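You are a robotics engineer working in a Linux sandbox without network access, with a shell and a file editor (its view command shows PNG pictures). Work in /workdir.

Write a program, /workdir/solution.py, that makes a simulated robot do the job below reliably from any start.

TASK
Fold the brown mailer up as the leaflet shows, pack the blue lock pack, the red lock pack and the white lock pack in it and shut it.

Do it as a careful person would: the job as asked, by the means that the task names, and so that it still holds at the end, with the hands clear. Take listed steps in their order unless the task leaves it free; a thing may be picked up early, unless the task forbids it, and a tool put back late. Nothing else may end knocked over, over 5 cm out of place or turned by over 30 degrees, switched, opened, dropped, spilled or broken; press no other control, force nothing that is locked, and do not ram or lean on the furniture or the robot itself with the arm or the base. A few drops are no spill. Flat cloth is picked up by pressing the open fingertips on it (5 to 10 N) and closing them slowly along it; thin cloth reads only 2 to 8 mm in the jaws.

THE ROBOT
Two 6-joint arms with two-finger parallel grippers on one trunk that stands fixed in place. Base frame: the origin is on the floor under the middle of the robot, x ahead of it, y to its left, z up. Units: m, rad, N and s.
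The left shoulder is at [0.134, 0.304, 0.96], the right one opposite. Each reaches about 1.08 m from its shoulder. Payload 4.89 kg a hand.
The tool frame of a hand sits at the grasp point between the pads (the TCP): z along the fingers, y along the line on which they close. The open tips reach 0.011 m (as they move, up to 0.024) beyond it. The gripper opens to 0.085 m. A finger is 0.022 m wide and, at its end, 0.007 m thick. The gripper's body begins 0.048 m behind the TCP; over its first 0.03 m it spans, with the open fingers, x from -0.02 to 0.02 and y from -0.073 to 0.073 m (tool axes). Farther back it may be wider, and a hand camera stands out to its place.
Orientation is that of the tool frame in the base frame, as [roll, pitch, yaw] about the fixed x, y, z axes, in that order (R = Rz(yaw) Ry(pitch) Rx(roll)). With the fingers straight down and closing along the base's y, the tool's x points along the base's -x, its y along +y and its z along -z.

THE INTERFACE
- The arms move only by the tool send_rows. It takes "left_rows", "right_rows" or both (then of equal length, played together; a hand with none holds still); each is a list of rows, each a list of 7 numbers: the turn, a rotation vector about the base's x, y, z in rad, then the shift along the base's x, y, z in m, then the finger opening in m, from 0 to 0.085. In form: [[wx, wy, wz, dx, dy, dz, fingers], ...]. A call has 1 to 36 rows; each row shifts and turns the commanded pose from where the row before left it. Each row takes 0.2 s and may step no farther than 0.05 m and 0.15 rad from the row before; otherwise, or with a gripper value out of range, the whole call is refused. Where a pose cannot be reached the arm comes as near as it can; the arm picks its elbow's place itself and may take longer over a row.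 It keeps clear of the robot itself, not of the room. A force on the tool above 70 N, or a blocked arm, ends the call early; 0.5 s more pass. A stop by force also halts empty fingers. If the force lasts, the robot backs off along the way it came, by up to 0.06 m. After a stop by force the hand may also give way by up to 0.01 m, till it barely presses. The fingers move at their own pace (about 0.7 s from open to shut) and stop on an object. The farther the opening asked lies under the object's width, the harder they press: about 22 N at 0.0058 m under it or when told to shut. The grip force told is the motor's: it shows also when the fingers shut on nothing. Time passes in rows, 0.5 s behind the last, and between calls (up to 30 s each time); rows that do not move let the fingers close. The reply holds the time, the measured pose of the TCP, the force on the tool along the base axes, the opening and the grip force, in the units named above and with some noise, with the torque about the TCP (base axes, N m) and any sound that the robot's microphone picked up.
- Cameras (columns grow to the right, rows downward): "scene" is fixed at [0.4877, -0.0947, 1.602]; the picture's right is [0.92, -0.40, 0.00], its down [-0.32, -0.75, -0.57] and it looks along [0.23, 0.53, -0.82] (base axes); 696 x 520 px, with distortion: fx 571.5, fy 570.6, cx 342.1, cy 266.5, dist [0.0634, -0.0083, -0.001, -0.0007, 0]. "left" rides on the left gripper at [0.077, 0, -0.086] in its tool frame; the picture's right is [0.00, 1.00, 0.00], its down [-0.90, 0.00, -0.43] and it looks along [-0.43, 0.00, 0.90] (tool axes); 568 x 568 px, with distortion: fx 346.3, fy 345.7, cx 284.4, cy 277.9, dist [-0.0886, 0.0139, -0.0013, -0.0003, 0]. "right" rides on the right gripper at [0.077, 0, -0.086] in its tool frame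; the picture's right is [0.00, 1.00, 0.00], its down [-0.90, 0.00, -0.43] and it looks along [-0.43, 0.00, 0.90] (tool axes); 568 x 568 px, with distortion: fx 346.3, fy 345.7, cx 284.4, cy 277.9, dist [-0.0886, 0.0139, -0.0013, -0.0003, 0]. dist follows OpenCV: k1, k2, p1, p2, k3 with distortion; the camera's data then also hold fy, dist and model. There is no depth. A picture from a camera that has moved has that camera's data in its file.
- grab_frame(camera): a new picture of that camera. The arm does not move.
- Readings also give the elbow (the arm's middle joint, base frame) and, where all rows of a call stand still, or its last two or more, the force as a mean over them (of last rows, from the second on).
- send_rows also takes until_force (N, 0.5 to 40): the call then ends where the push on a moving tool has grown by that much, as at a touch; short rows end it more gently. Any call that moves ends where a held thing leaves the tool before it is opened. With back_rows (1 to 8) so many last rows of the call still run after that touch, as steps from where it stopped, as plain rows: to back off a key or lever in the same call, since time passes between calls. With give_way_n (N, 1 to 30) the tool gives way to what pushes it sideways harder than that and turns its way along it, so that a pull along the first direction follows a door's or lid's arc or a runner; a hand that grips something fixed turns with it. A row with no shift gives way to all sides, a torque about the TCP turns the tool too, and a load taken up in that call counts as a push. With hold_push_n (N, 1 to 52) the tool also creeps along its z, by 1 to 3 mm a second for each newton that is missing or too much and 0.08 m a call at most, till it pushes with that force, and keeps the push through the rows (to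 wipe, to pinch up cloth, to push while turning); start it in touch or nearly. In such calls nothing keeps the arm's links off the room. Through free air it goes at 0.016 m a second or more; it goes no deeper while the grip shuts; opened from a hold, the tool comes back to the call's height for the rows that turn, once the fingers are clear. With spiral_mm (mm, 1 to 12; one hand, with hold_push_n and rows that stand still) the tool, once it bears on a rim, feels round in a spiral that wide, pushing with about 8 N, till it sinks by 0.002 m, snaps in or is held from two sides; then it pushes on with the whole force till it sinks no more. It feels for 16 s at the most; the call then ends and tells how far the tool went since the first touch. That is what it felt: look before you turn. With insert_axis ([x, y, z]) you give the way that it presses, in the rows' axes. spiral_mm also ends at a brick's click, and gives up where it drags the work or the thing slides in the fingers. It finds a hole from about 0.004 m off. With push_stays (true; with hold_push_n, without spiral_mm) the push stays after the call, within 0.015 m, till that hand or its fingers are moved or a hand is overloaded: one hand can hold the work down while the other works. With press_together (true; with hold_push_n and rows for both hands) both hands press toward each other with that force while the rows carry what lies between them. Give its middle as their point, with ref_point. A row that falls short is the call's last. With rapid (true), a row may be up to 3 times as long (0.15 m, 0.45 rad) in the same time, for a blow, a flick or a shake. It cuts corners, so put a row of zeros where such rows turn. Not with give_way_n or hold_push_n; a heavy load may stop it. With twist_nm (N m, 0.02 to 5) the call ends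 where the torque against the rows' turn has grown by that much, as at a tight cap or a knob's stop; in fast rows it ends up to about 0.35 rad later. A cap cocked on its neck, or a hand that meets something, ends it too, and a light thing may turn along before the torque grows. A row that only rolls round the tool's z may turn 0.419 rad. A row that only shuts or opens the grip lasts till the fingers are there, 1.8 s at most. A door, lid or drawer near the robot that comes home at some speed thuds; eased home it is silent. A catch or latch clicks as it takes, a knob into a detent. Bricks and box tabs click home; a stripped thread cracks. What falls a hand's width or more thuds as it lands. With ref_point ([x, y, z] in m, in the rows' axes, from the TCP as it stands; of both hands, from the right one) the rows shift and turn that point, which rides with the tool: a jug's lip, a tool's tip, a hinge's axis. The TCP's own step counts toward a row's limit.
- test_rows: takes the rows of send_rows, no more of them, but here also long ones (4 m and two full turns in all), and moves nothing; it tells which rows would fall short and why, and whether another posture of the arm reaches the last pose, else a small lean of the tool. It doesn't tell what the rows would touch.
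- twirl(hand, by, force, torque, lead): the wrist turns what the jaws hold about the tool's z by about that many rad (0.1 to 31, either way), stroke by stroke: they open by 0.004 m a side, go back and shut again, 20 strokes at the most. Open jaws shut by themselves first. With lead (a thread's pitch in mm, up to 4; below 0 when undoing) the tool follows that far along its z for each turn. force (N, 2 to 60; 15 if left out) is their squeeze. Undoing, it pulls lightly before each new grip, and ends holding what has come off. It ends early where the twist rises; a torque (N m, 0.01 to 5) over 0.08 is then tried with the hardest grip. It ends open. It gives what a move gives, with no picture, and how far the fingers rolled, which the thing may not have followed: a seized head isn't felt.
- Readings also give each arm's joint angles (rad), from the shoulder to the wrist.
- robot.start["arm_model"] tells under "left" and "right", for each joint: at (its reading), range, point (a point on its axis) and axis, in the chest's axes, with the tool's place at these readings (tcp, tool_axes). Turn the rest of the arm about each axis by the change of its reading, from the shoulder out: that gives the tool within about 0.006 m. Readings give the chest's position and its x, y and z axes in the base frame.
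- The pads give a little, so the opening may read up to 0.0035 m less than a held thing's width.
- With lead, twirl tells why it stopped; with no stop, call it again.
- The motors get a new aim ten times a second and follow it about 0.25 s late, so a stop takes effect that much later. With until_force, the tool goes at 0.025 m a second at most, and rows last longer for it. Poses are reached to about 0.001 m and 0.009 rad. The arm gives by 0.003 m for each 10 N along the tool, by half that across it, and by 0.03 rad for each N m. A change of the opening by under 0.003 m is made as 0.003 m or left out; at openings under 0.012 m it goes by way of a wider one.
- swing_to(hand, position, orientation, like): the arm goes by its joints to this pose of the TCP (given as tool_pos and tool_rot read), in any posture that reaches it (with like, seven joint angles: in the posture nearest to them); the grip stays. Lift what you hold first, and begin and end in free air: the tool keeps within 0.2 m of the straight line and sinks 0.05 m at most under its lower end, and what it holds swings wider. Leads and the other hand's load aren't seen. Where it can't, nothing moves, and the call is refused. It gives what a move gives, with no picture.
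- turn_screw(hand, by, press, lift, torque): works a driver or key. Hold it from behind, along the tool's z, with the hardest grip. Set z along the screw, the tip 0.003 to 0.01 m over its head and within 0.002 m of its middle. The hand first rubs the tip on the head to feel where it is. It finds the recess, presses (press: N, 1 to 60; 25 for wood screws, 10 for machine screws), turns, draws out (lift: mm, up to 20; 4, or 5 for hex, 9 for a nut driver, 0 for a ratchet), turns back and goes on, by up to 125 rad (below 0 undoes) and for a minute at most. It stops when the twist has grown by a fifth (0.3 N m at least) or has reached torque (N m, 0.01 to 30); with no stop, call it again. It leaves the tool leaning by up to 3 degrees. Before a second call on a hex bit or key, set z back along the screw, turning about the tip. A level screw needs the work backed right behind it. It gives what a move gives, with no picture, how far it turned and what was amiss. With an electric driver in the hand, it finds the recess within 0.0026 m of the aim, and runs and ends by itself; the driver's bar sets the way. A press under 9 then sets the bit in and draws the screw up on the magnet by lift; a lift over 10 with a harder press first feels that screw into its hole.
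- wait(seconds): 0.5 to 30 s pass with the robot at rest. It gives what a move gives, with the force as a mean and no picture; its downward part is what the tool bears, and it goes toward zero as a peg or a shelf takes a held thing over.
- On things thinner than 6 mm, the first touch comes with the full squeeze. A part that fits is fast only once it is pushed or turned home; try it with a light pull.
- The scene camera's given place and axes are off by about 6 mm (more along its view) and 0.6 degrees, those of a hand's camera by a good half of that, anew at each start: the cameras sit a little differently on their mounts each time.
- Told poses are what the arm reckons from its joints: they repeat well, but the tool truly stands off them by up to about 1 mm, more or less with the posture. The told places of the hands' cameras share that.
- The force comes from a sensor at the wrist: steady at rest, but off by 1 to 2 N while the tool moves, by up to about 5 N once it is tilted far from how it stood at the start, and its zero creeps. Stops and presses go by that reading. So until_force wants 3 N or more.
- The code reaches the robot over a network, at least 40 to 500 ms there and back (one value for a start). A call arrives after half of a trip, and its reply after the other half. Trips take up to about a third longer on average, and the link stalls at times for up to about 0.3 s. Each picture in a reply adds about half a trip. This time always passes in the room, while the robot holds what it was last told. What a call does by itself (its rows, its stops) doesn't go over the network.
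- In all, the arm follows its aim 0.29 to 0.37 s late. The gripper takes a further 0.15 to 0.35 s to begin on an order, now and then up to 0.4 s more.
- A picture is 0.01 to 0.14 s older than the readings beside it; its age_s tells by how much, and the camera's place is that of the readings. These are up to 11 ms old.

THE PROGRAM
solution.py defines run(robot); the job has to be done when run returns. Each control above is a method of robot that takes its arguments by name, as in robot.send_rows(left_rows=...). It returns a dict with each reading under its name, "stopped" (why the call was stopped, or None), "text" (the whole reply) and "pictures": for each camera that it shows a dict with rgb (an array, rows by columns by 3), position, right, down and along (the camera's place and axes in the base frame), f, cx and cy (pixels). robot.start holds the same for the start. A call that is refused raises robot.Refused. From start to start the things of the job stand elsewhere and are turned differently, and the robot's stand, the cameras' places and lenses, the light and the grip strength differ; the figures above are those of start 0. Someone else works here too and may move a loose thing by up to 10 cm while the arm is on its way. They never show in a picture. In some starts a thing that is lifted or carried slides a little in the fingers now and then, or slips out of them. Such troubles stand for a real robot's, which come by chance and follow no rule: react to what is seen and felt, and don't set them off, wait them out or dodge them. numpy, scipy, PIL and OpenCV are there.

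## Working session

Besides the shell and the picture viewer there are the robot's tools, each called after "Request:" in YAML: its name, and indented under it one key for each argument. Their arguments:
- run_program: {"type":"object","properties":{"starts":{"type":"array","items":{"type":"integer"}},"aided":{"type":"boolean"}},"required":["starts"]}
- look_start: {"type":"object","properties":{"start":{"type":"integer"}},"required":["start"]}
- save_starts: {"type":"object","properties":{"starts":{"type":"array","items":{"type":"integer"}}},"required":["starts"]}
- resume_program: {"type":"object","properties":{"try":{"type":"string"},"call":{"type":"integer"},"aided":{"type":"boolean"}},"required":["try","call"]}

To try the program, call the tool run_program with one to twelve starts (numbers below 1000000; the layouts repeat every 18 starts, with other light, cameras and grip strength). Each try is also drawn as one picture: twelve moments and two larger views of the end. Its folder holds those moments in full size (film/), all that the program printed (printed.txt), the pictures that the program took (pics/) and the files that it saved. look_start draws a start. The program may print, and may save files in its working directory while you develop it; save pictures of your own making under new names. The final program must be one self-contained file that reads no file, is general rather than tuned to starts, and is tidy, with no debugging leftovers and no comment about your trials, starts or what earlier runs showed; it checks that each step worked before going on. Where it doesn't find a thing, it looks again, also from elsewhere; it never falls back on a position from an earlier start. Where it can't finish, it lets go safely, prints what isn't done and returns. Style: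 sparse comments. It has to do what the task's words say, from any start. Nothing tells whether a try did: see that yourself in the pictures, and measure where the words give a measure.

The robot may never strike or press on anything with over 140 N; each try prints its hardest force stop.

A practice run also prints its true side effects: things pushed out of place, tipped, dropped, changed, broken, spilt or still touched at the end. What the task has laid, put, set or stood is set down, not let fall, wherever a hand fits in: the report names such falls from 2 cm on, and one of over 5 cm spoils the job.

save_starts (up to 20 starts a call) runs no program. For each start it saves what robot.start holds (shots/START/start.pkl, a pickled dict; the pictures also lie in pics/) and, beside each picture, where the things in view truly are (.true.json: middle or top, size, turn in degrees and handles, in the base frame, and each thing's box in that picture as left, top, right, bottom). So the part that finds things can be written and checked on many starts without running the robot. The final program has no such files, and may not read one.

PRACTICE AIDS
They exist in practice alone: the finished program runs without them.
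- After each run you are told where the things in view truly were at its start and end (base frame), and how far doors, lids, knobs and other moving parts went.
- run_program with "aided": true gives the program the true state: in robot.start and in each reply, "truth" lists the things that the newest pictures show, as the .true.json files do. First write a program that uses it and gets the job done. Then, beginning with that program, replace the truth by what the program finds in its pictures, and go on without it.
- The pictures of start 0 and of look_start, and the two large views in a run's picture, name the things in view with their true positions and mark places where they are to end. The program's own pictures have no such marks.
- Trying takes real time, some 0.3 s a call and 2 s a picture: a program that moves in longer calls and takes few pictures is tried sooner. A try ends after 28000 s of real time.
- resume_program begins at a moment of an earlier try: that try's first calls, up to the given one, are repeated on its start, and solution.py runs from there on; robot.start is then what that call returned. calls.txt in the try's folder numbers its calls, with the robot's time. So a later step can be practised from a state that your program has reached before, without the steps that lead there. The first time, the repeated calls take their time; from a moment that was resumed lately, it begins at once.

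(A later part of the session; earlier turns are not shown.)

Request:
run_program:
  starts: [67,68,57,59,62,64,66,71,72,73,78,88]
  aided: true

```text
start 67: the program ran to its end; ended at 770 s after 229 calls; force stops 0; side effects: none; picture: runs/050_start67/film.png
truly, at the start (base frame, m): brown mailer middle [0.84, -0.271, 0.741], turned 22.0 degrees; blue lock pack middle [1.009, -0.033, 0.751], turned 115.0 degrees; brown mailer inside top [0.838, -0.268, 0.743], turned 22.0 degrees; red lock pack middle [0.596, -0.307, 0.751], turned 130.0 degrees; white lock pack middle [0.737, -0.522, 0.751], turned -144.0 degrees; black rotor middle [0.518, -0.426, 0.749], turned -123.0 degrees; white baffle ring middle [0.429, -0.528, 0.746], turned -135.0 degrees; round metal liner middle [0.602, -0.525, 0.748], turned -135.0 degrees; brown mailer tuck flap middle [0.764, -0.083, 0.741], turned to -0.0 degrees (shut 90.0, open 0.0); clear drum middle [0.521, -0.648, 0.78], turned -135.0 degrees; brown mailer left inner wall middle [0.687, -0.333, 0.741], turned to 0.0 degrees (shut 90.0, open 0.0); brown mailer left wall top middle [0.711, -0.323, 0.741], turned to 0.0 degrees (shut 90.0, open 0.0); brown mailer lid middle [0.788, -0.143, 0.741], turned to -0.0 degrees (shut 90.0, open 0.0); brown mailer left lid wing middle [0.701, -0.177, 0.741], turned to 0.0 degrees (shut 90.0, open 0.0); brown mailer left outer wall middle [0.736, -0.313, 0.741], turned to -0.0 degrees (shut 90.0, open 0.0); brown mailer right lid wing middle [0.875, -0.107, 0.741], turned to 0.0 degrees (shut 90.0, open 0.0)
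truly, at the end (base frame, m): brown mailer middle [0.725, -0.262, 0.784], turned -71.0 degrees; blue lock pack middle [0.961, 0.043, 0.751], turned 90.0 degrees; brown mailer inside top [0.728, -0.261, 0.782], turned -71.0 degrees; red lock pack middle [0.64, -0.434, 0.751], turned -135.0 degrees; white lock pack middle [0.737, -0.522, 0.751], turned -144.0 degrees; brown mailer left lid wing middle [0.804, -0.137, 0.75], turned to -1.5 degrees (shut 90.0, open 0.0); brown mailer left front ear middle [0.655, -0.175, 0.839], turned to -1.2 degrees (shut 90.0, open 0.0); brown mailer left inner wall middle [0.672, -0.106, 0.781], turned to -0.0 degrees (shut 90.0, open 0.0); brown mailer left wall top middle [0.68, -0.131, 0.782], turned to 0.0 degrees (shut 90.0, open 0.0); brown mailer left outer wall middle [0.689, -0.157, 0.782], turned to 1.2 degrees (shut 90.0, open 0.0); brown mailer left back ear middle [0.735, -0.149, 0.748], turned to -3.2 degrees (shut 90.0, open 0.0); brown mailer tuck flap middle [0.895, -0.204, 0.745], turned to -0.0 degrees (shut 90.0, open 0.0); brown mailer lid middle [0.834, -0.225, 0.752], turned to -21.6 degrees (shut 90.0, open 0.0); brown mailer front wall middle [0.689, -0.274, 0.843], turned to 0.6 degrees (shut 90.0, open 0.0); brown mailer back wall middle [0.771, -0.247, 0.751], turned to 71.8 degrees (shut 90.0, open 0.0); brown mailer right lid wing middle [0.866, -0.313, 0.754], turned to 0.0 degrees (shut 90.0, open 0.0)
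truly, parts that move: brown mailer tuck flap turns from 90 (shut) to 0 (open) degrees: -0 at the start, -1.3 to 1.4 on the way, -0 at the end; brown mailer left inner wall turns from 90 (shut) to 0 (open) degrees: 0 at the start, 0 to 0 on the way, -0 at the end; brown mailer left wall top turns from 90 (shut) to 0 (open) degrees: 0 at the start, 0 to 0 on the way, 0 at the end; brown mailer lid turns from 90 (shut) to 0 (open) degrees: -0 at the start, -46.6 to 6.2 on the way, -21.6 at the end; brown mailer left lid wing turns from 90 (shut) to 0 (open) degrees: 0 at the start, -1.5 to 0 on the way, -1.5 at the end; brown mailer left outer wall turns from 90 (shut) to 0 (open) degrees: -0 at the start, -0.1 to 2.4 on the way, 1.2 at the end; brown mailer right lid wing turns from 90 (shut) to 0 (open) degrees: 0 at the start, 0 to 0 on the way, 0 at the end; brown mailer left front ear turns from 90 (shut) to 0 (open) degrees: -0 at the start, -1.2 to -0 on the way, -1.2 at the end
FAILED the mailer cannot be made out fold_wall -1 158 229

start 68: the program ran to its end; ended at 1511 s after 539 calls; force stops 0; side effects: none; picture: runs/050_start68/film.png
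truly, at the start (base frame, m): brown mailer middle [0.789, -0.205, 0.741], turned -125.0 degrees; blue lock pack middle [1.004, -0.103, 0.751], turned 36.0 degrees; brown mailer inside top [0.792, -0.207, 0.743], turned -125.0 degrees; red lock pack middle [0.552, -0.335, 0.751], turned -66.0 degrees; white lock pack middle [0.692, -0.456, 0.751], turned 51.0 degrees; brown mailer right inner wall middle [0.695, -0.34, 0.741], turned to 0.0 degrees (shut 90.0, open 0.0); black rotor middle [0.447, -0.496, 0.749], turned -123.0 degrees; round metal liner middle [0.532, -0.595, 0.748], turned -135.0 degrees; brown mailer right wall top middle [0.709, -0.319, 0.741], turned to 0.0 degrees (shut 90.0, open 0.0); brown mailer right outer wall middle [0.725, -0.297, 0.741], turned to -0.0 degrees (shut 90.0, open 0.0); brown mailer right front ear middle [0.673, -0.252, 0.741], turned to -0.0 degrees (shut 90.0, open 0.0); brown mailer right back ear middle [0.785, -0.33, 0.741], turned to 0.0 degrees (shut 90.0, open 0.0); brown mailer front wall middle [0.732, -0.165, 0.741], turned to 0.0 degrees (shut 90.0, open 0.0); brown mailer left front ear middle [0.792, -0.08, 0.741], turned to -0.0 degrees (shut 90.0, open 0.0); brown mailer right lid wing middle [0.85, -0.361, 0.741], turned to 0.0 degrees (shut 90.0, open 0.0); clear drum middle [0.45, -0.719, 0.78], turned -135.0 degrees
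truly, at the end (base frame, m): brown mailer middle [0.723, -0.197, 0.741], turned -121.0 degrees; brown mailer inside top [0.726, -0.199, 0.743], turned -121.0 degrees; brown mailer left wall top middle [0.766, -0.123, 0.788], turned to 94.4 degrees (shut 90.0, open 0.0); brown mailer right wall top middle [0.679, -0.27, 0.788], turned to 93.9 degrees (shut 90.0, open 0.0); brown mailer lid middle [0.723, -0.197, 0.786], turned to 91.5 degrees (shut 90.0, open 0.0); brown mailer left lid wing middle [0.762, -0.132, 0.77], turned to 95.5 degrees (shut 90.0, open 0.0); brown mailer right lid wing middle [0.685, -0.261, 0.77], turned to 97.5 degrees (shut 90.0, open 0.0); brown mailer left outer wall middle [0.768, -0.121, 0.765], turned to 89.4 degrees (shut 90.0, open 0.0); brown mailer left inner wall middle [0.765, -0.127, 0.765], turned to 84.7 degrees (shut 90.0, open 0.0); brown mailer right front ear middle [0.656, -0.256, 0.764], turned to 89.3 degrees (shut 90.0, open 0.0); brown mailer right inner wall middle [0.681, -0.267, 0.765], turned to 85.2 degrees (shut 90.0, open 0.0); brown mailer right outer wall middle [0.678, -0.273, 0.765], turned to 89.4 degrees (shut 90.0, open 0.0); brown mailer front wall middle [0.683, -0.173, 0.765], turned to 89.1 degrees (shut 90.0, open 0.0); brown mailer tuck flap middle [0.685, -0.174, 0.764], turned to 87.9 degrees (shut 90.0, open 0.0); brown mailer back wall middle [0.762, -0.22, 0.765], turned to 91.4 degrees (shut 90.0, open 0.0); black rotor middle [0.447, -0.496, 0.749], turned -123.0 degrees
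truly, parts that move: brown mailer right inner wall turns from 90 (shut) to 0 (open) degrees: 0 at the start, 0 to 109.3 on the way, 85.2 at the end; brown mailer right wall top turns from 90 (shut) to 0 (open) degrees: 0 at the start, 0 to 94 on the way, 93.9 at the end; brown mailer right outer wall turns from 90 (shut) to 0 (open) degrees: -0 at the start, -0 to 92 on the way, 89.4 at the end; brown mailer right front ear turns from 90 (shut) to 0 (open) degrees: -0 at the start, -56.9 to 159.5 on the way, 89.3 at the end; brown mailer right back ear turns from 90 (shut) to 0 (open) degrees: 0 at the start, -66.3 to 161 on the way, 89.4 at the end; brown mailer front wall turns from 90 (shut) to 0 (open) degrees: 0 at the start, 0 to 153.8 on the way, 89.1 at the end; brown mailer left front ear turns from 90 (shut) to 0 (open) degrees: -0 at the start, -56.9 to 157.6 on the way, 89.4 at the end; brown mailer right lid wing turns from 90 (shut) to 0 (open) degrees: 0 at the start, 0 to 164.4 on the way, 97.5 at the end
FAILED could not roll the left side over roll_side -1 539

start 57: the program ran to its end; ended at 1148 s after 470 calls; force stops 0; side effects: none; picture: runs/050_start57/film.png
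truly, at the start (base frame, m): brown mailer middle [0.685, 0.381, 0.741], turned -106.0 degrees; blue lock pack middle [0.685, 0.636, 0.751], turned 92.0 degrees; brown mailer inside top [0.689, 0.38, 0.743], turned -106.0 degrees; red lock pack middle [0.858, 0.133, 0.751], turned 82.0 degrees; white lock pack middle [0.734, 0.122, 0.751], turned -166.0 degrees; brown mailer left front ear middle [0.647, 0.5, 0.741], turned to -0.0 degrees (shut 90.0, open 0.0); brown mailer front wall middle [0.618, 0.4, 0.741], turned to 0.0 degrees (shut 90.0, open 0.0); black rotor middle [0.667, -0.035, 0.749], turned -78.0 degrees; brown mailer left outer wall middle [0.715, 0.489, 0.741], turned to -0.0 degrees (shut 90.0, open 0.0); brown mailer left wall top middle [0.722, 0.515, 0.741], turned to 0.0 degrees (shut 90.0, open 0.0); brown mailer left inner wall middle [0.729, 0.54, 0.741], turned to 0.0 degrees (shut 90.0, open 0.0); brown mailer right front ear middle [0.59, 0.299, 0.741], turned to -0.0 degrees (shut 90.0, open 0.0); white baffle ring middle [0.677, -0.17, 0.746], turned -90.0 degrees; brown mailer right inner wall middle [0.64, 0.222, 0.741], turned to 0.0 degrees (shut 90.0, open 0.0); brown mailer left back ear middle [0.779, 0.463, 0.741], turned to 0.0 degrees (shut 90.0, open 0.0); round metal liner middle [0.797, -0.045, 0.748], turned -90.0 degrees
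truly, at the end (base frame, m): brown mailer middle [0.634, 0.364, 0.741], turned -89.0 degrees; brown mailer inside top [0.638, 0.364, 0.743], turned -89.0 degrees; brown mailer left wall top middle [0.632, 0.449, 0.788], turned to 94.5 degrees (shut 90.0, open 0.0); brown mailer right wall top middle [0.637, 0.279, 0.788], turned to 93.8 degrees (shut 90.0, open 0.0); brown mailer lid middle [0.635, 0.364, 0.786], turned to 91.5 degrees (shut 90.0, open 0.0); brown mailer left lid wing middle [0.633, 0.439, 0.77], turned to 97.8 degrees (shut 90.0, open 0.0); brown mailer right lid wing middle [0.637, 0.289, 0.77], turned to 94.8 degrees (shut 90.0, open 0.0); brown mailer left inner wall middle [0.632, 0.446, 0.765], turned to 84.6 degrees (shut 90.0, open 0.0); brown mailer left outer wall middle [0.632, 0.453, 0.765], turned to 89.4 degrees (shut 90.0, open 0.0); brown mailer right inner wall middle [0.636, 0.283, 0.765], turned to 85.3 degrees (shut 90.0, open 0.0); brown mailer right outer wall middle [0.637, 0.276, 0.765], turned to 89.4 degrees (shut 90.0, open 0.0); brown mailer left front ear middle [0.605, 0.449, 0.764], turned to 89.4 degrees (shut 90.0, open 0.0); brown mailer right front ear middle [0.609, 0.279, 0.764], turned to 89.5 degrees (shut 90.0, open 0.0); brown mailer front wall middle [0.588, 0.363, 0.765], turned to 89.3 degrees (shut 90.0, open 0.0); brown mailer tuck flap middle [0.591, 0.363, 0.764], turned to 88.0 degrees (shut 90.0, open 0.0); brown mailer back wall middle [0.68, 0.365, 0.765], turned to 91.2 degrees (shut 90.0, open 0.0)
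truly, parts that move: brown mailer left front ear turns from 90 (shut) to 0 (open) degrees: -0 at the start, -65.3 to 159.3 on the way, 89.4 at the end; brown mailer front wall turns from 90 (shut) to 0 (open) degrees: 0 at the start, 0 to 156.5 on the way, 89.3 at the end; brown mailer left outer wall turns from 90 (shut) to 0 (open) degrees: -0 at the start, -0.1 to 90.6 on the way, 89.4 at the end; brown mailer left wall top turns from 90 (shut) to 0 (open) degrees: 0 at the start, 0 to 99.3 on the way, 94.5 at the end; brown mailer left inner wall turns from 90 (shut) to 0 (open) degrees: 0 at the start, 0 to 109.6 on the way, 84.6 at the end; brown mailer right front ear turns from 90 (shut) to 0 (open) degrees: -0 at the start, -65.3 to 100.9 on the way, 89.5 at the end; brown mailer right inner wall turns from 90 (shut) to 0 (open) degrees: 0 at the start, 0 to 108.8 on the way, 85.3 at the end; brown mailer left back ear turns from 90 (shut) to 0 (open) degrees: 0 at the start, -64.5 to 158.5 on the way, 89.3 at the end
DONE

start 59: the program ran to its end; ended at 1105 s after 466 calls; force stops 0; side effects: none; picture: runs/050_start59/film.png
truly, at the start (base frame, m): brown mailer middle [0.72, 0.39, 0.741], turned -77.0 degrees; blue lock pack middle [0.803, 0.596, 0.751], turned 151.0 degrees; brown mailer inside top [0.724, 0.391, 0.743], turned -77.0 degrees; red lock pack middle [0.691, 0.117, 0.751], turned -94.0 degrees; white lock pack middle [0.862, 0.104, 0.751], turned 145.0 degrees; black rotor middle [0.667, -0.085, 0.749], turned -78.0 degrees; brown mailer left front ear middle [0.629, 0.476, 0.741], turned to -0.0 degrees (shut 90.0, open 0.0); white baffle ring middle [0.677, -0.22, 0.746], turned -90.0 degrees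; round metal liner middle [0.797, -0.095, 0.748], turned -90.0 degrees; brown mailer front wall middle [0.652, 0.374, 0.741], turned to 0.0 degrees (shut 90.0, open 0.0); brown mailer left inner wall middle [0.682, 0.55, 0.741], turned to 0.0 degrees (shut 90.0, open 0.0); brown mailer left wall top middle [0.688, 0.525, 0.741], turned to 0.0 degrees (shut 90.0, open 0.0); brown mailer left outer wall middle [0.694, 0.499, 0.741], turned to -0.0 degrees (shut 90.0, open 0.0); clear drum middle [0.827, -0.24, 0.78], turned -90.0 degrees; brown mailer left back ear middle [0.763, 0.507, 0.741], turned to 0.0 degrees (shut 90.0, open 0.0); brown mailer right front ear middle [0.677, 0.272, 0.741], turned to -0.0 degrees (shut 90.0, open 0.0)
truly, at the end (base frame, m): brown mailer middle [0.637, 0.352, 0.741], turned -92.0 degrees; brown mailer inside top [0.641, 0.352, 0.743], turned -92.0 degrees; brown mailer right wall top middle [0.634, 0.267, 0.788], turned to 93.8 degrees (shut 90.0, open 0.0); brown mailer left wall top middle [0.64, 0.437, 0.788], turned to 94.6 degrees (shut 90.0, open 0.0); brown mailer lid middle [0.638, 0.352, 0.786], turned to 91.5 degrees (shut 90.0, open 0.0); brown mailer right lid wing middle [0.635, 0.277, 0.77], turned to 95.6 degrees (shut 90.0, open 0.0); brown mailer left lid wing middle [0.64, 0.428, 0.77], turned to 94.1 degrees (shut 90.0, open 0.0); brown mailer right inner wall middle [0.634, 0.271, 0.765], turned to 85.4 degrees (shut 90.0, open 0.0); brown mailer right outer wall middle [0.634, 0.264, 0.765], turned to 89.4 degrees (shut 90.0, open 0.0); brown mailer left inner wall middle [0.64, 0.433, 0.765], turned to 84.5 degrees (shut 90.0, open 0.0); brown mailer left outer wall middle [0.64, 0.44, 0.765], turned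 to 89.4 degrees (shut 90.0, open 0.0); brown mailer left front ear middle [0.613, 0.438, 0.764], turned to 89.3 degrees (shut 90.0, open 0.0); brown mailer right front ear middle [0.607, 0.268, 0.764], turned to 89.5 degrees (shut 90.0, open 0.0); brown mailer front wall middle [0.59, 0.354, 0.765], turned to 89.2 degrees (shut 90.0, open 0.0); brown mailer tuck flap middle [0.593, 0.353, 0.764], turned to 87.9 degrees (shut 90.0, open 0.0); brown mailer back wall middle [0.683, 0.35, 0.765], turned to 91.2 degrees (shut 90.0, open 0.0)
truly, parts that move: brown mailer left front ear turns from 90 (shut) to 0 (open) degrees: -0 at the start, -59.6 to 157.7 on the way, 89.3 at the end; brown mailer front wall turns from 90 (shut) to 0 (open) degrees: 0 at the start, 0 to 154.7 on the way, 89.2 at the end; brown mailer left inner wall turns from 90 (shut) to 0 (open) degrees: 0 at the start, 0 to 100 on the way, 84.5 at the end; brown mailer left wall top turns from 90 (shut) to 0 (open) degrees: 0 at the start, 0 to 99.4 on the way, 94.6 at the end; brown mailer left outer wall turns from 90 (shut) to 0 (open) degrees: -0 at the start, -0.1 to 90.6 on the way, 89.4 at the end; brown mailer left back ear turns from 90 (shut) to 0 (open) degrees: 0 at the start, -63 to 157.9 on the way, 89.4 at the end; brown mailer right front ear turns from 90 (shut) to 0 (open) degrees: -0 at the start, -59.6 to 106.2 on the way, 89.5 at the end; brown mailer right inner wall turns from 90 (shut) to 0 (open) degrees: 0 at the start, 0 to 108.1 on the way, 85.4 at the end
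DONE

start 62: the program ran to its end; ended at 1213 s after 448 calls; force stops 0; side effects: none; picture: runs/050_start62/film.png
truly, at the start (base frame, m): brown mailer middle [0.698, 0.365, 0.741], turned -62.0 degrees; blue lock pack middle [0.77, 0.621, 0.751], turned -116.0 degrees; brown mailer inside top [0.702, 0.367, 0.743], turned -62.0 degrees; red lock pack middle [0.677, 0.097, 0.751], turned 90.0 degrees; white lock pack middle [0.846, 0.156, 0.751], turned -170.0 degrees; black rotor middle [0.667, 0.015, 0.749], turned -78.0 degrees; brown mailer left front ear middle [0.588, 0.424, 0.741], turned to -0.0 degrees (shut 90.0, open 0.0); brown mailer left inner wall middle [0.62, 0.51, 0.741], turned to 0.0 degrees (shut 90.0, open 0.0); brown mailer left wall top middle [0.632, 0.487, 0.741], turned to 0.0 degrees (shut 90.0, open 0.0); brown mailer left outer wall middle [0.645, 0.464, 0.741], turned to -0.0 degrees (shut 90.0, open 0.0); white baffle ring middle [0.677, -0.12, 0.746], turned -90.0 degrees; brown mailer front wall middle [0.637, 0.332, 0.741], turned to 0.0 degrees (shut 90.0, open 0.0); round metal liner middle [0.797, 0.005, 0.748], turned -90.0 degrees; brown mailer left back ear middle [0.709, 0.49, 0.741], turned to 0.0 degrees (shut 90.0, open 0.0); brown mailer right front ear middle [0.688, 0.24, 0.741], turned to -0.0 degrees (shut 90.0, open 0.0); clear drum middle [0.827, -0.14, 0.78], turned -90.0 degrees
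truly, at the end (base frame, m): brown mailer middle [0.638, 0.367, 0.741], turned -85.0 degrees; brown mailer inside top [0.642, 0.367, 0.743], turned -85.0 degrees; brown mailer left wall top middle [0.63, 0.452, 0.788], turned to 94.5 degrees (shut 90.0, open 0.0); brown mailer right wall top middle [0.646, 0.282, 0.788], turned to 93.9 degrees (shut 90.0, open 0.0); brown mailer lid middle [0.639, 0.367, 0.786], turned to 91.5 degrees (shut 90.0, open 0.0); brown mailer left lid wing middle [0.631, 0.442, 0.77], turned to 93.3 degrees (shut 90.0, open 0.0); brown mailer right lid wing middle [0.646, 0.291, 0.77], turned to 93.5 degrees (shut 90.0, open 0.0); brown mailer left outer wall middle [0.63, 0.455, 0.765], turned to 89.4 degrees (shut 90.0, open 0.0); brown mailer left inner wall middle [0.63, 0.448, 0.765], turned to 84.7 degrees (shut 90.0, open 0.0); brown mailer right inner wall middle [0.646, 0.286, 0.765], turned to 85.2 degrees (shut 90.0, open 0.0); brown mailer right front ear middle [0.619, 0.279, 0.764], turned to 89.6 degrees (shut 90.0, open 0.0); brown mailer right outer wall middle [0.646, 0.279, 0.765], turned to 89.4 degrees (shut 90.0, open 0.0); brown mailer left front ear middle [0.603, 0.449, 0.764], turned to 89.3 degrees (shut 90.0, open 0.0); brown mailer front wall middle [0.591, 0.362, 0.765], turned to 89.3 degrees (shut 90.0, open 0.0); brown mailer tuck flap middle [0.594, 0.362, 0.764], turned to 87.9 degrees (shut 90.0, open 0.0); brown mailer back wall middle [0.684, 0.371, 0.765], turned to 91.2 degrees (shut 90.0, open 0.0)
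truly, parts that move: brown mailer left front ear turns from 90 (shut) to 0 (open) degrees: -0 at the start, -63.6 to 157.2 on the way, 89.3 at the end; brown mailer left inner wall turns from 90 (shut) to 0 (open) degrees: 0 at the start, 0 to 109.2 on the way, 84.7 at the end; brown mailer left wall top turns from 90 (shut) to 0 (open) degrees: 0 at the start, 0 to 99.4 on the way, 94.5 at the end; brown mailer left outer wall turns from 90 (shut) to 0 (open) degrees: -0 at the start, -0.1 to 90.6 on the way, 89.4 at the end; brown mailer front wall turns from 90 (shut) to 0 (open) degrees: 0 at the start, 0 to 155.9 on the way, 89.3 at the end; brown mailer left back ear turns from 90 (shut) to 0 (open) degrees: 0 at the start, -66.3 to 158.2 on the way, 89.4 at the end; brown mailer right front ear turns from 90 (shut) to 0 (open) degrees: -0 at the start, -63.6 to 159.7 on the way, 89.6 at the end; brown mailer right inner wall turns from 90 (shut) to 0 (open) degrees: 0 at the start, 0 to 110.2 on the way, 85.2 at the end
DONE

start 64: the program ran to its end; ended at 1207 s after 459 calls; force stops 0; side effects: none; picture: runs/050_start64/film.png
truly, at the start (base frame, m): brown mailer middle [0.665, 0.336, 0.741], turned -101.0 degrees; blue lock pack middle [0.829, 0.575, 0.751], turned -55.0 degrees; brown mailer inside top [0.669, 0.335, 0.743], turned -101.0 degrees; red lock pack middle [0.794, 0.07, 0.751], turned 123.0 degrees; white lock pack middle [0.931, 0.016, 0.751], turned -49.0 degrees; brown mailer front wall middle [0.596, 0.349, 0.741], turned to 0.0 degrees (shut 90.0, open 0.0); brown mailer left front ear middle [0.617, 0.452, 0.741], turned to -0.0 degrees (shut 90.0, open 0.0); brown mailer right front ear middle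 [0.578, 0.246, 0.741], turned to -0.0 degrees (shut 90.0, open 0.0); brown mailer left outer wall middle [0.686, 0.446, 0.741], turned to -0.0 degrees (shut 90.0, open 0.0); brown mailer left wall top middle [0.691, 0.473, 0.741], turned to 0.0 degrees (shut 90.0, open 0.0); brown mailer left inner wall middle [0.696, 0.498, 0.741], turned to 0.0 degrees (shut 90.0, open 0.0); brown mailer right outer wall middle [0.644, 0.226, 0.741], turned to -0.0 degrees (shut 90.0, open 0.0); brown mailer right wall top middle [0.639, 0.2, 0.741], turned to 0.0 degrees (shut 90.0, open 0.0); brown mailer left back ear middle [0.752, 0.426, 0.741], turned to 0.0 degrees (shut 90.0, open 0.0); brown mailer back wall middle [0.734, 0.323, 0.741], turned to -0.0 degrees (shut 90.0, open 0.0); brown mailer right inner wall middle [0.634, 0.174, 0.741], turned to 0.0 degrees (shut 90.0, open 0.0)
truly, at the end (base frame, m): brown mailer middle [0.635, 0.336, 0.741], turned -90.0 degrees; brown mailer right wall top middle [0.635, 0.251, 0.788], turned to 93.9 degrees (shut 90.0, open 0.0); brown mailer left wall top middle [0.634, 0.422, 0.788], turned to 94.5 degrees (shut 90.0, open 0.0); brown mailer lid middle [0.635, 0.336, 0.786], turned to 91.5 degrees (shut 90.0, open 0.0); brown mailer right lid wing middle [0.636, 0.261, 0.77], turned to 96.0 degrees (shut 90.0, open 0.0); brown mailer left lid wing middle [0.635, 0.411, 0.77], turned to 98.1 degrees (shut 90.0, open 0.0); brown mailer right inner wall middle [0.635, 0.255, 0.765], turned to 85.2 degrees (shut 90.0, open 0.0); brown mailer right outer wall middle [0.635, 0.248, 0.765], turned to 89.4 degrees (shut 90.0, open 0.0); brown mailer left inner wall middle [0.634, 0.418, 0.765], turned to 84.6 degrees (shut 90.0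, open 0.0); brown mailer left outer wall middle [0.634, 0.425, 0.765], turned to 89.4 degrees (shut 90.0, open 0.0); brown mailer right front ear middle [0.608, 0.251, 0.764], turned to 89.3 degrees (shut 90.0, open 0.0); brown mailer left front ear middle [0.607, 0.421, 0.764], turned to 89.3 degrees (shut 90.0, open 0.0); brown mailer tuck flap middle [0.591, 0.336, 0.764], turned to 87.9 degrees (shut 90.0, open 0.0); brown mailer front wall middle [0.588, 0.336, 0.765], turned to 89.3 degrees (shut 90.0, open 0.0); brown mailer back wall middle [0.681, 0.337, 0.765], turned to 91.1 degrees (shut 90.0, open 0.0); black rotor middle [0.667, -0.085, 0.749], turned -78.0 degrees
truly, parts that move: brown mailer front wall turns from 90 (shut) to 0 (open) degrees: 0 at the start, 0 to 155.5 on the way, 89.3 at the end; brown mailer left front ear turns from 90 (shut) to 0 (open) degrees: -0 at the start, -62 to 158.1 on the way, 89.3 at the end; brown mailer right front ear turns from 90 (shut) to 0 (open) degrees: -0 at the start, -62 to 101.9 on the way, 89.3 at the end; brown mailer left outer wall turns from 90 (shut) to 0 (open) degrees: -0 at the start, -0.2 to 90.6 on the way, 89.4 at the end; brown mailer left wall top turns from 90 (shut) to 0 (open) degrees: 0 at the start, 0 to 99.5 on the way, 94.5 at the end; brown mailer left inner wall turns from 90 (shut) to 0 (open) degrees: 0 at the start, 0 to 109.4 on the way, 84.6 at the end; brown mailer right outer wall turns from 90 (shut) to 0 (open) degrees: -0 at the start, -0 to 91.2 on the way, 89.4 at the end; brown mailer right wall top turns from 90 (shut) to 0 (open) degrees: 0 at the start, 0 to 95.1 on the way, 93.9 at the end
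DONE

start 66: the program ran to its end; ended at 1222 s after 482 calls; force stops 0; side effects: none; picture: runs/050_start66/film.png
truly, at the start (base frame, m): brown mailer middle [0.813, 0.315, 0.741], turned 84.0 degrees; blue lock pack middle [0.748, 0.558, 0.751], turned -107.0 degrees; brown mailer inside top [0.809, 0.315, 0.743], turned 84.0 degrees; red lock pack middle [0.635, 0.147, 0.751], turned -152.0 degrees; white lock pack middle [0.738, 0.069, 0.751], turned 35.0 degrees; black rotor middle [0.667, -0.035, 0.749], turned -78.0 degrees; brown mailer tuck flap middle [0.611, 0.335, 0.741], turned to -0.0 degrees (shut 90.0, open 0.0); brown mailer right lid wing middle [0.684, 0.421, 0.741], turned to 0.0 degrees (shut 90.0, open 0.0); white baffle ring middle [0.677, -0.17, 0.746], turned -90.0 degrees; brown mailer lid middle [0.676, 0.328, 0.741], turned to -0.0 degrees (shut 90.0, open 0.0); round metal liner middle [0.797, -0.045, 0.748], turned -90.0 degrees; brown mailer right back ear middle [0.755, 0.425, 0.741], turned to 0.0 degrees (shut 90.0, open 0.0); brown mailer left lid wing middle [0.666, 0.235, 0.741], turned to 0.0 degrees (shut 90.0, open 0.0); brown mailer back wall middle [0.744, 0.321, 0.741], turned to -0.0 degrees (shut 90.0, open 0.0); brown mailer left inner wall middle [0.797, 0.151, 0.741], turned to 0.0 degrees (shut 90.0, open 0.0); brown mailer left back ear middle [0.735, 0.217, 0.741], turned to 0.0 degrees (shut 90.0, open 0.0)
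truly, at the end (base frame, m): brown mailer middle [0.64, 0.316, 0.741], turned -90.0 degrees; brown mailer inside top [0.644, 0.316, 0.743], turned -90.0 degrees; brown mailer right wall top middle [0.639, 0.231, 0.788], turned to 93.9 degrees (shut 90.0, open 0.0); brown mailer left wall top middle [0.64, 0.401, 0.788], turned to 94.5 degrees (shut 90.0, open 0.0); brown mailer lid middle [0.64, 0.316, 0.786], turned to 91.5 degrees (shut 90.0, open 0.0); brown mailer right lid wing middle [0.64, 0.24, 0.77], turned to 93.7 degrees (shut 90.0, open 0.0); brown mailer left lid wing middle [0.641, 0.391, 0.77], turned to 97.2 degrees (shut 90.0, open 0.0); brown mailer right inner wall middle [0.639, 0.235, 0.765], turned to 85.2 degrees (shut 90.0, open 0.0); brown mailer right outer wall middle [0.639, 0.228, 0.765], turned to 89.4 degrees (shut 90.0, open 0.0); brown mailer left inner wall middle [0.64, 0.397, 0.765], turned to 84.6 degrees (shut 90.0, open 0.0); brown mailer left outer wall middle [0.64, 0.405, 0.765], turned to 89.4 degrees (shut 90.0, open 0.0); brown mailer right front ear middle [0.612, 0.231, 0.764], turned to 89.4 degrees (shut 90.0, open 0.0); brown mailer left front ear middle [0.613, 0.401, 0.764], turned to 89.3 degrees (shut 90.0, open 0.0); brown mailer front wall middle [0.593, 0.316, 0.765], turned to 89.3 degrees (shut 90.0, open 0.0); brown mailer tuck flap middle [0.596, 0.316, 0.764], turned to 87.9 degrees (shut 90.0, open 0.0); brown mailer back wall middle [0.686, 0.316, 0.765], turned to 91.1 degrees (shut 90.0, open 0.0)
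truly, parts that move: brown mailer tuck flap turns from 90 (shut) to 0 (open) degrees: -0 at the start, -1.2 to 114.6 on the way, 87.9 at the end; brown mailer right lid wing turns from 90 (shut) to 0 (open) degrees: 0 at the start, 0 to 159.2 on the way, 93.7 at the end; brown mailer lid turns from 90 (shut) to 0 (open) degrees: -0 at the start, -44.3 to 91.5 on the way, 91.5 at the end; brown mailer right back ear turns from 90 (shut) to 0 (open) degrees: 0 at the start, -65.7 to 159.4 on the way, 89.3 at the end; brown mailer left lid wing turns from 90 (shut) to 0 (open) degrees: 0 at the start, 0 to 164.1 on the way, 97.2 at the end; brown mailer back wall turns from 90 (shut) to 0 (open) degrees: -0 at the start, -0 to 156.6 on the way, 91.1 at the end; brown mailer left inner wall turns from 90 (shut) to 0 (open) degrees: 0 at the start, 0 to 100.7 on the way, 84.6 at the end; brown mailer left back ear turns from 90 (shut) to 0 (open) degrees: 0 at the start, -65.7 to 160.6 on the way, 89.4 at the end
DONE

start 71: the program ran to its end; ended at 1238 s after 459 calls; force stops 0; side effects: none; picture: runs/050_start71/film.png
truly, at the start (base frame, m): brown mailer middle [0.68, 0.409, 0.741], turned -117.0 degrees; blue lock pack middle [0.815, 0.626, 0.751], turned -42.0 degrees; brown mailer inside top [0.684, 0.408, 0.743], turned -117.0 degrees; red lock pack middle [0.74, 0.155, 0.751], turned -113.0 degrees; white lock pack middle [0.838, 0.147, 0.751], turned 96.0 degrees; brown mailer front wall middle [0.618, 0.441, 0.741], turned to 0.0 degrees (shut 90.0, open 0.0); brown mailer left front ear middle [0.666, 0.534, 0.741], turned to -0.0 degrees (shut 90.0, open 0.0); black rotor middle [0.667, 0.015, 0.749], turned -78.0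 degrees; brown mailer right front ear middle [0.572, 0.347, 0.741], turned to -0.0 degrees (shut 90.0, open 0.0); brown mailer left outer wall middle [0.731, 0.509, 0.741], turned to -0.0 degrees (shut 90.0, open 0.0); white baffle ring middle [0.677, -0.12, 0.746], turned -90.0 degrees; brown mailer left wall top middle [0.743, 0.533, 0.741], turned to 0.0 degrees (shut 90.0, open 0.0); brown mailer right inner wall middle [0.606, 0.262, 0.741], turned to 0.0 degrees (shut 90.0, open 0.0); brown mailer right outer wall middle [0.63, 0.309, 0.741], turned to -0.0 degrees (shut 90.0, open 0.0); brown mailer left inner wall middle [0.755, 0.557, 0.741], turned to 0.0 degrees (shut 90.0, open 0.0); brown mailer right wall top middle [0.618, 0.285, 0.741], turned to 0.0 degrees (shut 90.0, open 0.0)
truly, at the end (base frame, m): brown mailer middle [0.635, 0.37, 0.741], turned -86.0 degrees; brown mailer right wall top middle [0.64, 0.285, 0.788], turned to 94.0 degrees (shut 90.0, open 0.0); brown mailer left wall top middle [0.629, 0.455, 0.788], turned to 94.4 degrees (shut 90.0, open 0.0); brown mailer lid middle [0.636, 0.37, 0.786], turned to 91.5 degrees (shut 90.0, open 0.0); brown mailer right lid wing middle [0.64, 0.295, 0.77], turned to 97.7 degrees (shut 90.0, open 0.0); brown mailer left lid wing middle [0.631, 0.445, 0.77], turned to 93.9 degrees (shut 90.0, open 0.0); brown mailer right inner wall middle [0.64, 0.288, 0.765], turned to 85.2 degrees (shut 90.0, open 0.0); brown mailer right outer wall middle [0.64, 0.281, 0.765], turned to 89.4 degrees (shut 90.0, open 0.0); brown mailer right front ear middle [0.613, 0.283, 0.764], turned to 89.5 degrees (shut 90.0, open 0.0); brown mailer left inner wall middle [0.63, 0.451, 0.765], turned to 84.7 degrees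 (shut 90.0, open 0.0); brown mailer left outer wall middle [0.629, 0.458, 0.765], turned to 89.4 degrees (shut 90.0, open 0.0); brown mailer left front ear middle [0.602, 0.453, 0.764], turned to 89.3 degrees (shut 90.0, open 0.0); brown mailer tuck flap middle [0.591, 0.367, 0.764], turned to 87.9 degrees (shut 90.0, open 0.0); brown mailer front wall middle [0.588, 0.367, 0.765], turned to 89.3 degrees (shut 90.0, open 0.0); brown mailer back wall middle [0.681, 0.373, 0.765], turned to 91.1 degrees (shut 90.0, open 0.0); black rotor middle [0.667, 0.015, 0.749], turned -78.0 degrees
truly, parts that move: brown mailer front wall turns from 90 (shut) to 0 (open) degrees: 0 at the start, 0 to 155.2 on the way, 89.3 at the end; brown mailer left front ear turns from 90 (shut) to 0 (open) degrees: -0 at the start, -61.6 to 156.6 on the way, 89.3 at the end; brown mailer right front ear turns from 90 (shut) to 0 (open) degrees: -0 at the start, -61.6 to 107.3 on the way, 89.5 at the end; brown mailer left outer wall turns from 90 (shut) to 0 (open) degrees: -0 at the start, -0.1 to 90.7 on the way, 89.4 at the end; brown mailer left wall top turns from 90 (shut) to 0 (open) degrees: 0 at the start, 0 to 99.3 on the way, 94.4 at the end; brown mailer right inner wall turns from 90 (shut) to 0 (open) degrees: 0 at the start, 0 to 102.8 on the way, 85.2 at the end; brown mailer right outer wall turns from 90 (shut) to 0 (open) degrees: -0 at the start, -0 to 91.8 on the way, 89.4 at the end; brown mailer left inner wall turns from 90 (shut) to 0 (open) degrees: 0 at the start, 0 to 109.1 on the way, 84.7 at the end
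DONE

start 72: the program ran to its end; ended at 1124 s after 461 calls; force stops 0; side effects: none; picture: runs/050_start72/film.png
truly, at the start (base frame, m): brown mailer middle [0.656, 0.376, 0.741], turned -103.0 degrees; blue lock pack middle [0.774, 0.618, 0.751], turned -153.0 degrees; brown mailer inside top [0.66, 0.376, 0.743], turned -103.0 degrees; red lock pack middle [0.704, 0.088, 0.751], turned 175.0 degrees; white lock pack middle [0.865, 0.224, 0.751], turned -52.0 degrees; black rotor middle [0.667, -0.035, 0.749], turned -78.0 degrees; brown mailer front wall middle [0.588, 0.392, 0.741], turned to 0.0 degrees (shut 90.0, open 0.0); brown mailer right front ear middle [0.566, 0.289, 0.741], turned to -0.0 degrees (shut 90.0, open 0.0); brown mailer left front ear middle [0.612, 0.493, 0.741], turned to -0.0 degrees (shut 90.0, open 0.0); white baffle ring middle [0.677, -0.17, 0.746], turned -90.0 degrees; brown mailer right inner wall middle [0.62, 0.215, 0.741], turned to 0.0 degrees (shut 90.0, open 0.0); round metal liner middle [0.797, -0.045, 0.748], turned -90.0 degrees; brown mailer right outer wall middle [0.632, 0.267, 0.741], turned to -0.0 degrees (shut 90.0, open 0.0); brown mailer left outer wall middle [0.68, 0.486, 0.741], turned to -0.0 degrees (shut 90.0, open 0.0); brown mailer right wall top middle [0.626, 0.241, 0.741], turned to 0.0 degrees (shut 90.0, open 0.0); brown mailer left wall top middle [0.686, 0.512, 0.741], turned to -0.0 degrees (shut 90.0, open 0.0)
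truly, at the end (base frame, m): brown mailer middle [0.635, 0.356, 0.741], turned -92.0 degrees; brown mailer right wall top middle [0.633, 0.271, 0.788], turned to 93.9 degrees (shut 90.0, open 0.0); brown mailer left wall top middle [0.638, 0.441, 0.788], turned to 94.5 degrees (shut 90.0, open 0.0); brown mailer right lid wing middle [0.634, 0.281, 0.77], turned to 97.8 degrees (shut 90.0, open 0.0); brown mailer lid middle [0.636, 0.356, 0.786], turned to 91.5 degrees (shut 90.0, open 0.0); brown mailer left lid wing middle [0.639, 0.432, 0.77], turned to 93.9 degrees (shut 90.0, open 0.0); brown mailer right inner wall middle [0.633, 0.275, 0.765], turned to 85.2 degrees (shut 90.0, open 0.0); brown mailer right outer wall middle [0.633, 0.268, 0.765], turned to 89.4 degrees (shut 90.0, open 0.0); brown mailer right front ear middle [0.606, 0.272, 0.764], turned to 89.4 degrees (shut 90.0, open 0.0); brown mailer left inner wall middle [0.638, 0.437, 0.765], turned to 84.7 degrees (shut 90.0, open 0.0); brown mailer left outer wall middle [0.638, 0.444, 0.765], turned to 89.4 degrees (shut 90.0, open 0.0); brown mailer left front ear middle [0.611, 0.442, 0.764], turned to 89.3 degrees (shut 90.0, open 0.0); brown mailer tuck flap middle [0.592, 0.357, 0.764], turned to 87.9 degrees (shut 90.0, open 0.0); brown mailer front wall middle [0.589, 0.358, 0.765], turned to 89.3 degrees (shut 90.0, open 0.0); brown mailer back wall middle [0.681, 0.354, 0.765], turned to 91.2 degrees (shut 90.0, open 0.0); black rotor middle [0.667, -0.035, 0.749], turned -78.0 degrees
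truly, parts that move: brown mailer front wall turns from 90 (shut) to 0 (open) degrees: 0 at the start, 0 to 157.8 on the way, 89.3 at the end; brown mailer right front ear turns from 90 (shut) to 0 (open) degrees: -0 at the start, -68.1 to 108.3 on the way, 89.4 at the end; brown mailer left front ear turns from 90 (shut) to 0 (open) degrees: -0 at the start, -68.1 to 157.1 on the way, 89.3 at the end; brown mailer right inner wall turns from 90 (shut) to 0 (open) degrees: 0 at the start, 0 to 103.6 on the way, 85.2 at the end; brown mailer right outer wall turns from 90 (shut) to 0 (open) degrees: -0 at the start, -0 to 92.1 on the way, 89.4 at the end; brown mailer left outer wall turns from 90 (shut) to 0 (open) degrees: -0 at the start, -0.1 to 90.7 on the way, 89.4 at the end; brown mailer right wall top turns from 90 (shut) to 0 (open) degrees: 0 at the start, 0 to 94.1 on the way, 93.9 at the end; brown mailer left wall top turns from 90 (shut) to 0 (open) degrees: -0 at the start, -0 to 99.4 on the way, 94.5 at the end
DONE

start 73: the program ran to its end; ended at 1611 s after 593 calls; force stops 0; side effects: none; picture: runs/050_start73/film.png
truly, at the start (base frame, m): brown mailer middle [0.859, -0.258, 0.741], turned 45.0 degrees; blue lock pack middle [1.023, -0.069, 0.751], turned 84.0 degrees; brown mailer inside top [0.856, -0.255, 0.743], turned 45.0 degrees; red lock pack middle [0.593, -0.337, 0.751], turned -80.0 degrees; white lock pack middle [0.616, -0.461, 0.751], turned -163.0 degrees; black rotor middle [0.447, -0.496, 0.749], turned -123.0 degrees; brown mailer tuck flap middle [0.717, -0.113, 0.741], turned to -0.0 degrees (shut 90.0, open 0.0); round metal liner middle [0.532, -0.595, 0.748], turned -135.0 degrees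; white baffle ring middle [0.359, -0.599, 0.746], turned -135.0 degrees; brown mailer lid middle [0.762, -0.16, 0.741], turned to -0.0 degrees (shut 90.0, open 0.0); clear drum middle [0.45, -0.719, 0.78], turned -135.0 degrees; brown mailer right lid wing middle [0.828, -0.093, 0.741], turned to 0.0 degrees (shut 90.0, open 0.0); brown mailer left lid wing middle [0.695, -0.225, 0.741], turned to 0.0 degrees (shut 90.0, open 0.0); brown mailer left inner wall middle [0.742, -0.374, 0.741], turned to 0.0 degrees (shut 90.0, open 0.0); brown mailer back wall middle [0.81, -0.208, 0.741], turned to -0.0 degrees (shut 90.0, open 0.0); brown mailer right back ear middle [0.886, -0.136, 0.741], turned to 0.0 degrees (shut 90.0, open 0.0)
truly, at the end (base frame, m): brown mailer middle [0.732, -0.187, 0.741], turned -118.0 degrees; brown mailer inside top [0.736, -0.188, 0.743], turned -118.0 degrees; brown mailer left wall top middle [0.772, -0.111, 0.788], turned to 94.7 degrees (shut 90.0, open 0.0); brown mailer right wall top middle [0.692, -0.262, 0.788], turned to 93.8 degrees (shut 90.0, open 0.0); brown mailer lid middle [0.733, -0.187, 0.786], turned to 91.5 degrees (shut 90.0, open 0.0); brown mailer left lid wing middle [0.768, -0.121, 0.77], turned to 97.3 degrees (shut 90.0, open 0.0); brown mailer right lid wing middle [0.697, -0.254, 0.77], turned to 94.2 degrees (shut 90.0, open 0.0); brown mailer left outer wall middle [0.774, -0.108, 0.765], turned to 89.4 degrees (shut 90.0, open 0.0); brown mailer left inner wall middle [0.77, -0.115, 0.765], turned to 84.4 degrees (shut 90.0, open 0.0); brown mailer right front ear middle [0.668, -0.249, 0.764], turned to 89.3 degrees (shut 90.0, open 0.0); brown mailer right inner wall middle [0.694, -0.258, 0.765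], turned to 85.3 degrees (shut 90.0, open 0.0); brown mailer right outer wall middle [0.691, -0.265, 0.765], turned to 89.4 degrees (shut 90.0, open 0.0); brown mailer front wall middle [0.691, -0.165, 0.765], turned to 89.1 degrees (shut 90.0, open 0.0); brown mailer tuck flap middle [0.693, -0.166, 0.764], turned to 87.9 degrees (shut 90.0, open 0.0); brown mailer back wall middle [0.773, -0.208, 0.765], turned to 91.4 degrees (shut 90.0, open 0.0); pivot pin middle [1.104, 0.073, 0.77], turned 45.0 degrees
truly, parts that move: brown mailer tuck flap turns from 90 (shut) to 0 (open) degrees: -0 at the start, -1.3 to 116.1 on the way, 87.9 at the end; brown mailer lid turns from 90 (shut) to 0 (open) degrees: -0 at the start, -43.4 to 91.5 on the way, 91.5 at the end; brown mailer right lid wing turns from 90 (shut) to 0 (open) degrees: 0 at the start, 0 to 159.1 on the way, 94.2 at the end; brown mailer left lid wing turns from 90 (shut) to 0 (open) degrees: 0 at the start, -1.5 to 165.7 on the way, 97.3 at the end; brown mailer left inner wall turns from 90 (shut) to 0 (open) degrees: 0 at the start, 0 to 108.8 on the way, 84.4 at the end; brown mailer back wall turns from 90 (shut) to 0 (open) degrees: -0 at the start, -0 to 156.3 on the way, 91.4 at the end; brown mailer right back ear turns from 90 (shut) to 0 (open) degrees: 0 at the start, -64.7 to 162.9 on the way, 89.4 at the end; brown mailer left wall top turns from 90 (shut) to 0 (open) degrees: -0 at the start, -0 to 99.3 on the way, 94.7 at the end
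FAILED could not roll the left side over roll_side -1 593

start 78: the program ran to its end; ended at 1137 s after 450 calls; force stops 0; side effects: none; picture: runs/050_start78/film.png
truly, at the start (base frame, m): brown mailer middle [0.72, -0.356, 0.741], turned -122.0 degrees; blue lock pack middle [0.803, -0.062, 0.751], turned 107.0 degrees; brown mailer inside top [0.723, -0.358, 0.743], turned -122.0 degrees; red lock pack middle [0.752, -0.64, 0.751], turned -12.0 degrees; white lock pack middle [0.838, -0.621, 0.751], turned -159.0 degrees; brown mailer right inner wall middle [0.632, -0.496, 0.741], turned to 0.0 degrees (shut 90.0, open 0.0); brown mailer right wall top middle [0.646, -0.474, 0.741], turned to 0.0 degrees (shut 90.0, open 0.0); steel press lever middle [0.649, 0.083, 0.755], turned -172.0 degrees; brown mailer right front ear middle [0.606, -0.408, 0.741], turned to -0.0 degrees (shut 90.0, open 0.0); pivot pin middle [0.729, 0.033, 0.77], turned 90.0 degrees; brown mailer right outer wall middle [0.66, -0.451, 0.741], turned to -0.0 degrees (shut 90.0, open 0.0); black thumb nut middle [0.733, 0.1, 0.766], turned 90.0 degrees; brown mailer right back ear middle [0.722, -0.481, 0.741], turned to 0.0 degrees (shut 90.0, open 0.0); red lever ball middle [0.782, 0.03, 0.773], turned 90.0 degrees; black thumb nut middle [0.733, 0.155, 0.766], turned 90.0 degrees; flat tooling block middle [0.757, 0.085, 0.754], turned -90.0 degrees
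truly, at the end (base frame, m): brown mailer middle [0.637, -0.357, 0.741], turned -89.0 degrees; brown mailer left wall top middle [0.636, -0.272, 0.788], turned to 94.0 degrees (shut 90.0, open 0.0); brown mailer right wall top middle [0.638, -0.442, 0.788], turned to 94.4 degrees (shut 90.0, open 0.0); brown mailer left lid wing middle [0.637, -0.282, 0.77], turned to 94.6 degrees (shut 90.0, open 0.0); brown mailer lid middle [0.638, -0.357, 0.786], turned to 91.5 degrees (shut 90.0, open 0.0); brown mailer right lid wing middle [0.639, -0.434, 0.77], turned to 91.0 degrees (shut 90.0, open 0.0); brown mailer left inner wall middle [0.636, -0.276, 0.765], turned to 85.1 degrees (shut 90.0, open 0.0); brown mailer left outer wall middle [0.636, -0.269, 0.765], turned to 89.4 degrees (shut 90.0, open 0.0); brown mailer left front ear middle [0.609, -0.272, 0.764], turned to 89.4 degrees (shut 90.0, open 0.0); brown mailer right inner wall middle [0.638, -0.439, 0.765], turned to 84.7 degrees (shut 90.0, open 0.0); brown mailer right outer wall middle [0.638, -0.446, 0.765], turned to 89.4 degrees (shut 90.0, open 0.0); brown mailer right front ear middle [0.611, -0.443, 0.764], turned to 89.4 degrees (shut 90.0, open 0.0); brown mailer front wall middle [0.591, -0.358, 0.765], turned to 89.3 degrees (shut 90.0, open 0.0); brown mailer tuck flap middle [0.594, -0.358, 0.764], turned to 87.9 degrees (shut 90.0, open 0.0); brown mailer back wall middle [0.683, -0.357, 0.765], turned to 91.1 degrees (shut 90.0, open 0.0); pivot pin middle [0.729, 0.033, 0.77], turned 90.0 degrees
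truly, parts that move: brown mailer right inner wall turns from 90 (shut) to 0 (open) degrees: 0 at the start, 0 to 109.5 on the way, 84.7 at the end; brown mailer right wall top turns from 90 (shut) to 0 (open) degrees: 0 at the start, 0 to 95.1 on the way, 94.4 at the end; brown mailer right front ear turns from 90 (shut) to 0 (open) degrees: -0 at the start, -51.9 to 160.3 on the way, 89.4 at the end; brown mailer right outer wall turns from 90 (shut) to 0 (open) degrees: -0 at the start, -0.1 to 92.2 on the way, 89.4 at the end; brown mailer right back ear turns from 90 (shut) to 0 (open) degrees: 0 at the start, -55.1 to 157.2 on the way, 89.4 at the end; brown mailer front wall turns from 90 (shut) to 0 (open) degrees: 0 at the start, 0 to 152.5 on the way, 89.3 at the end; brown mailer right lid wing turns from 90 (shut) to 0 (open) degrees: 0 at the start, 0 to 154.7 on the way, 91 at the end; brown mailer back wall turns from 90 (shut) to 0 (open) degrees: -0 at the start, -0 to 153.6 on the way, 91.1 at the end
DONE

start 88: the program ran to its end; ended at 1081 s after 465 calls; force stops 0; side effects: none; picture: runs/050_start88/film.png
truly, at the start (base frame, m): brown mailer middle [0.716, -0.356, 0.741], turned -60.0 degrees; blue lock pack middle [0.837, -0.091, 0.751], turned 100.0 degrees; brown mailer inside top [0.719, -0.354, 0.743], turned -60.0 degrees; red lock pack middle [0.852, -0.619, 0.751], turned 21.0 degrees; white lock pack middle [0.662, -0.604, 0.751], turned -175.0 degrees; brown mailer left inner wall middle [0.634, -0.213, 0.741], turned to 0.0 degrees (shut 90.0, open 0.0); steel press lever middle [0.649, 0.082, 0.755], turned -172.0 degrees; brown mailer left wall top middle [0.647, -0.235, 0.741], turned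 to 0.0 degrees (shut 90.0, open 0.0); pivot pin middle [0.729, 0.032, 0.77], turned 90.0 degrees; brown mailer left front ear middle [0.605, -0.299, 0.741], turned to -0.0 degrees (shut 90.0, open 0.0); brown mailer left outer wall middle [0.66, -0.259, 0.741], turned to -0.0 degrees (shut 90.0, open 0.0); brown mailer left back ear middle [0.724, -0.231, 0.741], turned to 0.0 degrees (shut 90.0, open 0.0); red lever ball middle [0.782, 0.03, 0.773], turned 90.0 degrees; flat tooling block middle [0.757, 0.085, 0.754], turned -90.0 degrees; brown mailer left lid wing middle [0.79, -0.206, 0.741], turned to 0.0 degrees (shut 90.0, open 0.0); amber finger guard middle [0.787, 0.125, 0.778], turned -90.0 degrees
truly, at the end (base frame, m): brown mailer middle [0.636, -0.358, 0.741], turned -92.0 degrees; brown mailer inside top [0.64, -0.358, 0.743], turned -92.0 degrees; brown mailer left wall top middle [0.639, -0.273, 0.788], turned to 94.1 degrees (shut 90.0, open 0.0); brown mailer right wall top middle [0.633, -0.443, 0.788], turned to 94.5 degrees (shut 90.0, open 0.0); brown mailer lid middle [0.637, -0.358, 0.786], turned to 91.5 degrees (shut 90.0, open 0.0); brown mailer left lid wing middle [0.639, -0.283, 0.77], turned to 94.4 degrees (shut 90.0, open 0.0); brown mailer right lid wing middle [0.634, -0.433, 0.77], turned to 98.5 degrees (shut 90.0, open 0.0); brown mailer left inner wall middle [0.639, -0.277, 0.765], turned to 85.0 degrees (shut 90.0, open 0.0); brown mailer left outer wall middle [0.639, -0.27, 0.765], turned to 89.4 degrees (shut 90.0, open 0.0); brown mailer left front ear middle [0.612, -0.272, 0.764], turned to 89.3 degrees (shut 90.0, open 0.0); brown mailer right inner wall middle [0.633, -0.44, 0.765], turned to 84.6 degrees (shut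 90.0, open 0.0); brown mailer right outer wall middle [0.633, -0.447, 0.765], turned to 89.4 degrees (shut 90.0, open 0.0); brown mailer right front ear middle [0.606, -0.442, 0.764], turned to 89.3 degrees (shut 90.0, open 0.0); brown mailer front wall middle [0.589, -0.357, 0.765], turned to 89.3 degrees (shut 90.0, open 0.0); brown mailer tuck flap middle [0.592, -0.357, 0.764], turned to 87.9 degrees (shut 90.0, open 0.0); brown mailer back wall middle [0.682, -0.36, 0.765], turned to 91.2 degrees (shut 90.0, open 0.0)
truly, parts that move: brown mailer left inner wall turns from 90 (shut) to 0 (open) degrees: 0 at the start, 0 to 101 on the way, 85 at the end; brown mailer left wall top turns from 90 (shut) to 0 (open) degrees: 0 at the start, 0 to 99.1 on the way, 94.1 at the end; brown mailer left front ear turns from 90 (shut) to 0 (open) degrees: -0 at the start, -58.4 to 156.3 on the way, 89.3 at the end; brown mailer left outer wall turns from 90 (shut) to 0 (open) degrees: -0 at the start, -0 to 90.7 on the way, 89.4 at the end; brown mailer left back ear turns from 90 (shut) to 0 (open) degrees: 0 at the start, -58.2 to 161.4 on the way, 89.9 at the end; brown mailer left lid wing turns from 90 (shut) to 0 (open) degrees: 0 at the start, 0 to 160 on the way, 94.4 at the end; brown mailer right front ear turns from 90 (shut) to 0 (open) degrees: -0 at the start, -58.4 to 157.3 on the way, 89.3 at the end; brown mailer lid turns from 90 (shut) to 0 (open) degrees: -0 at the start, -41.8 to 91.5 on the way, 91.5 at the end
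DONE
```

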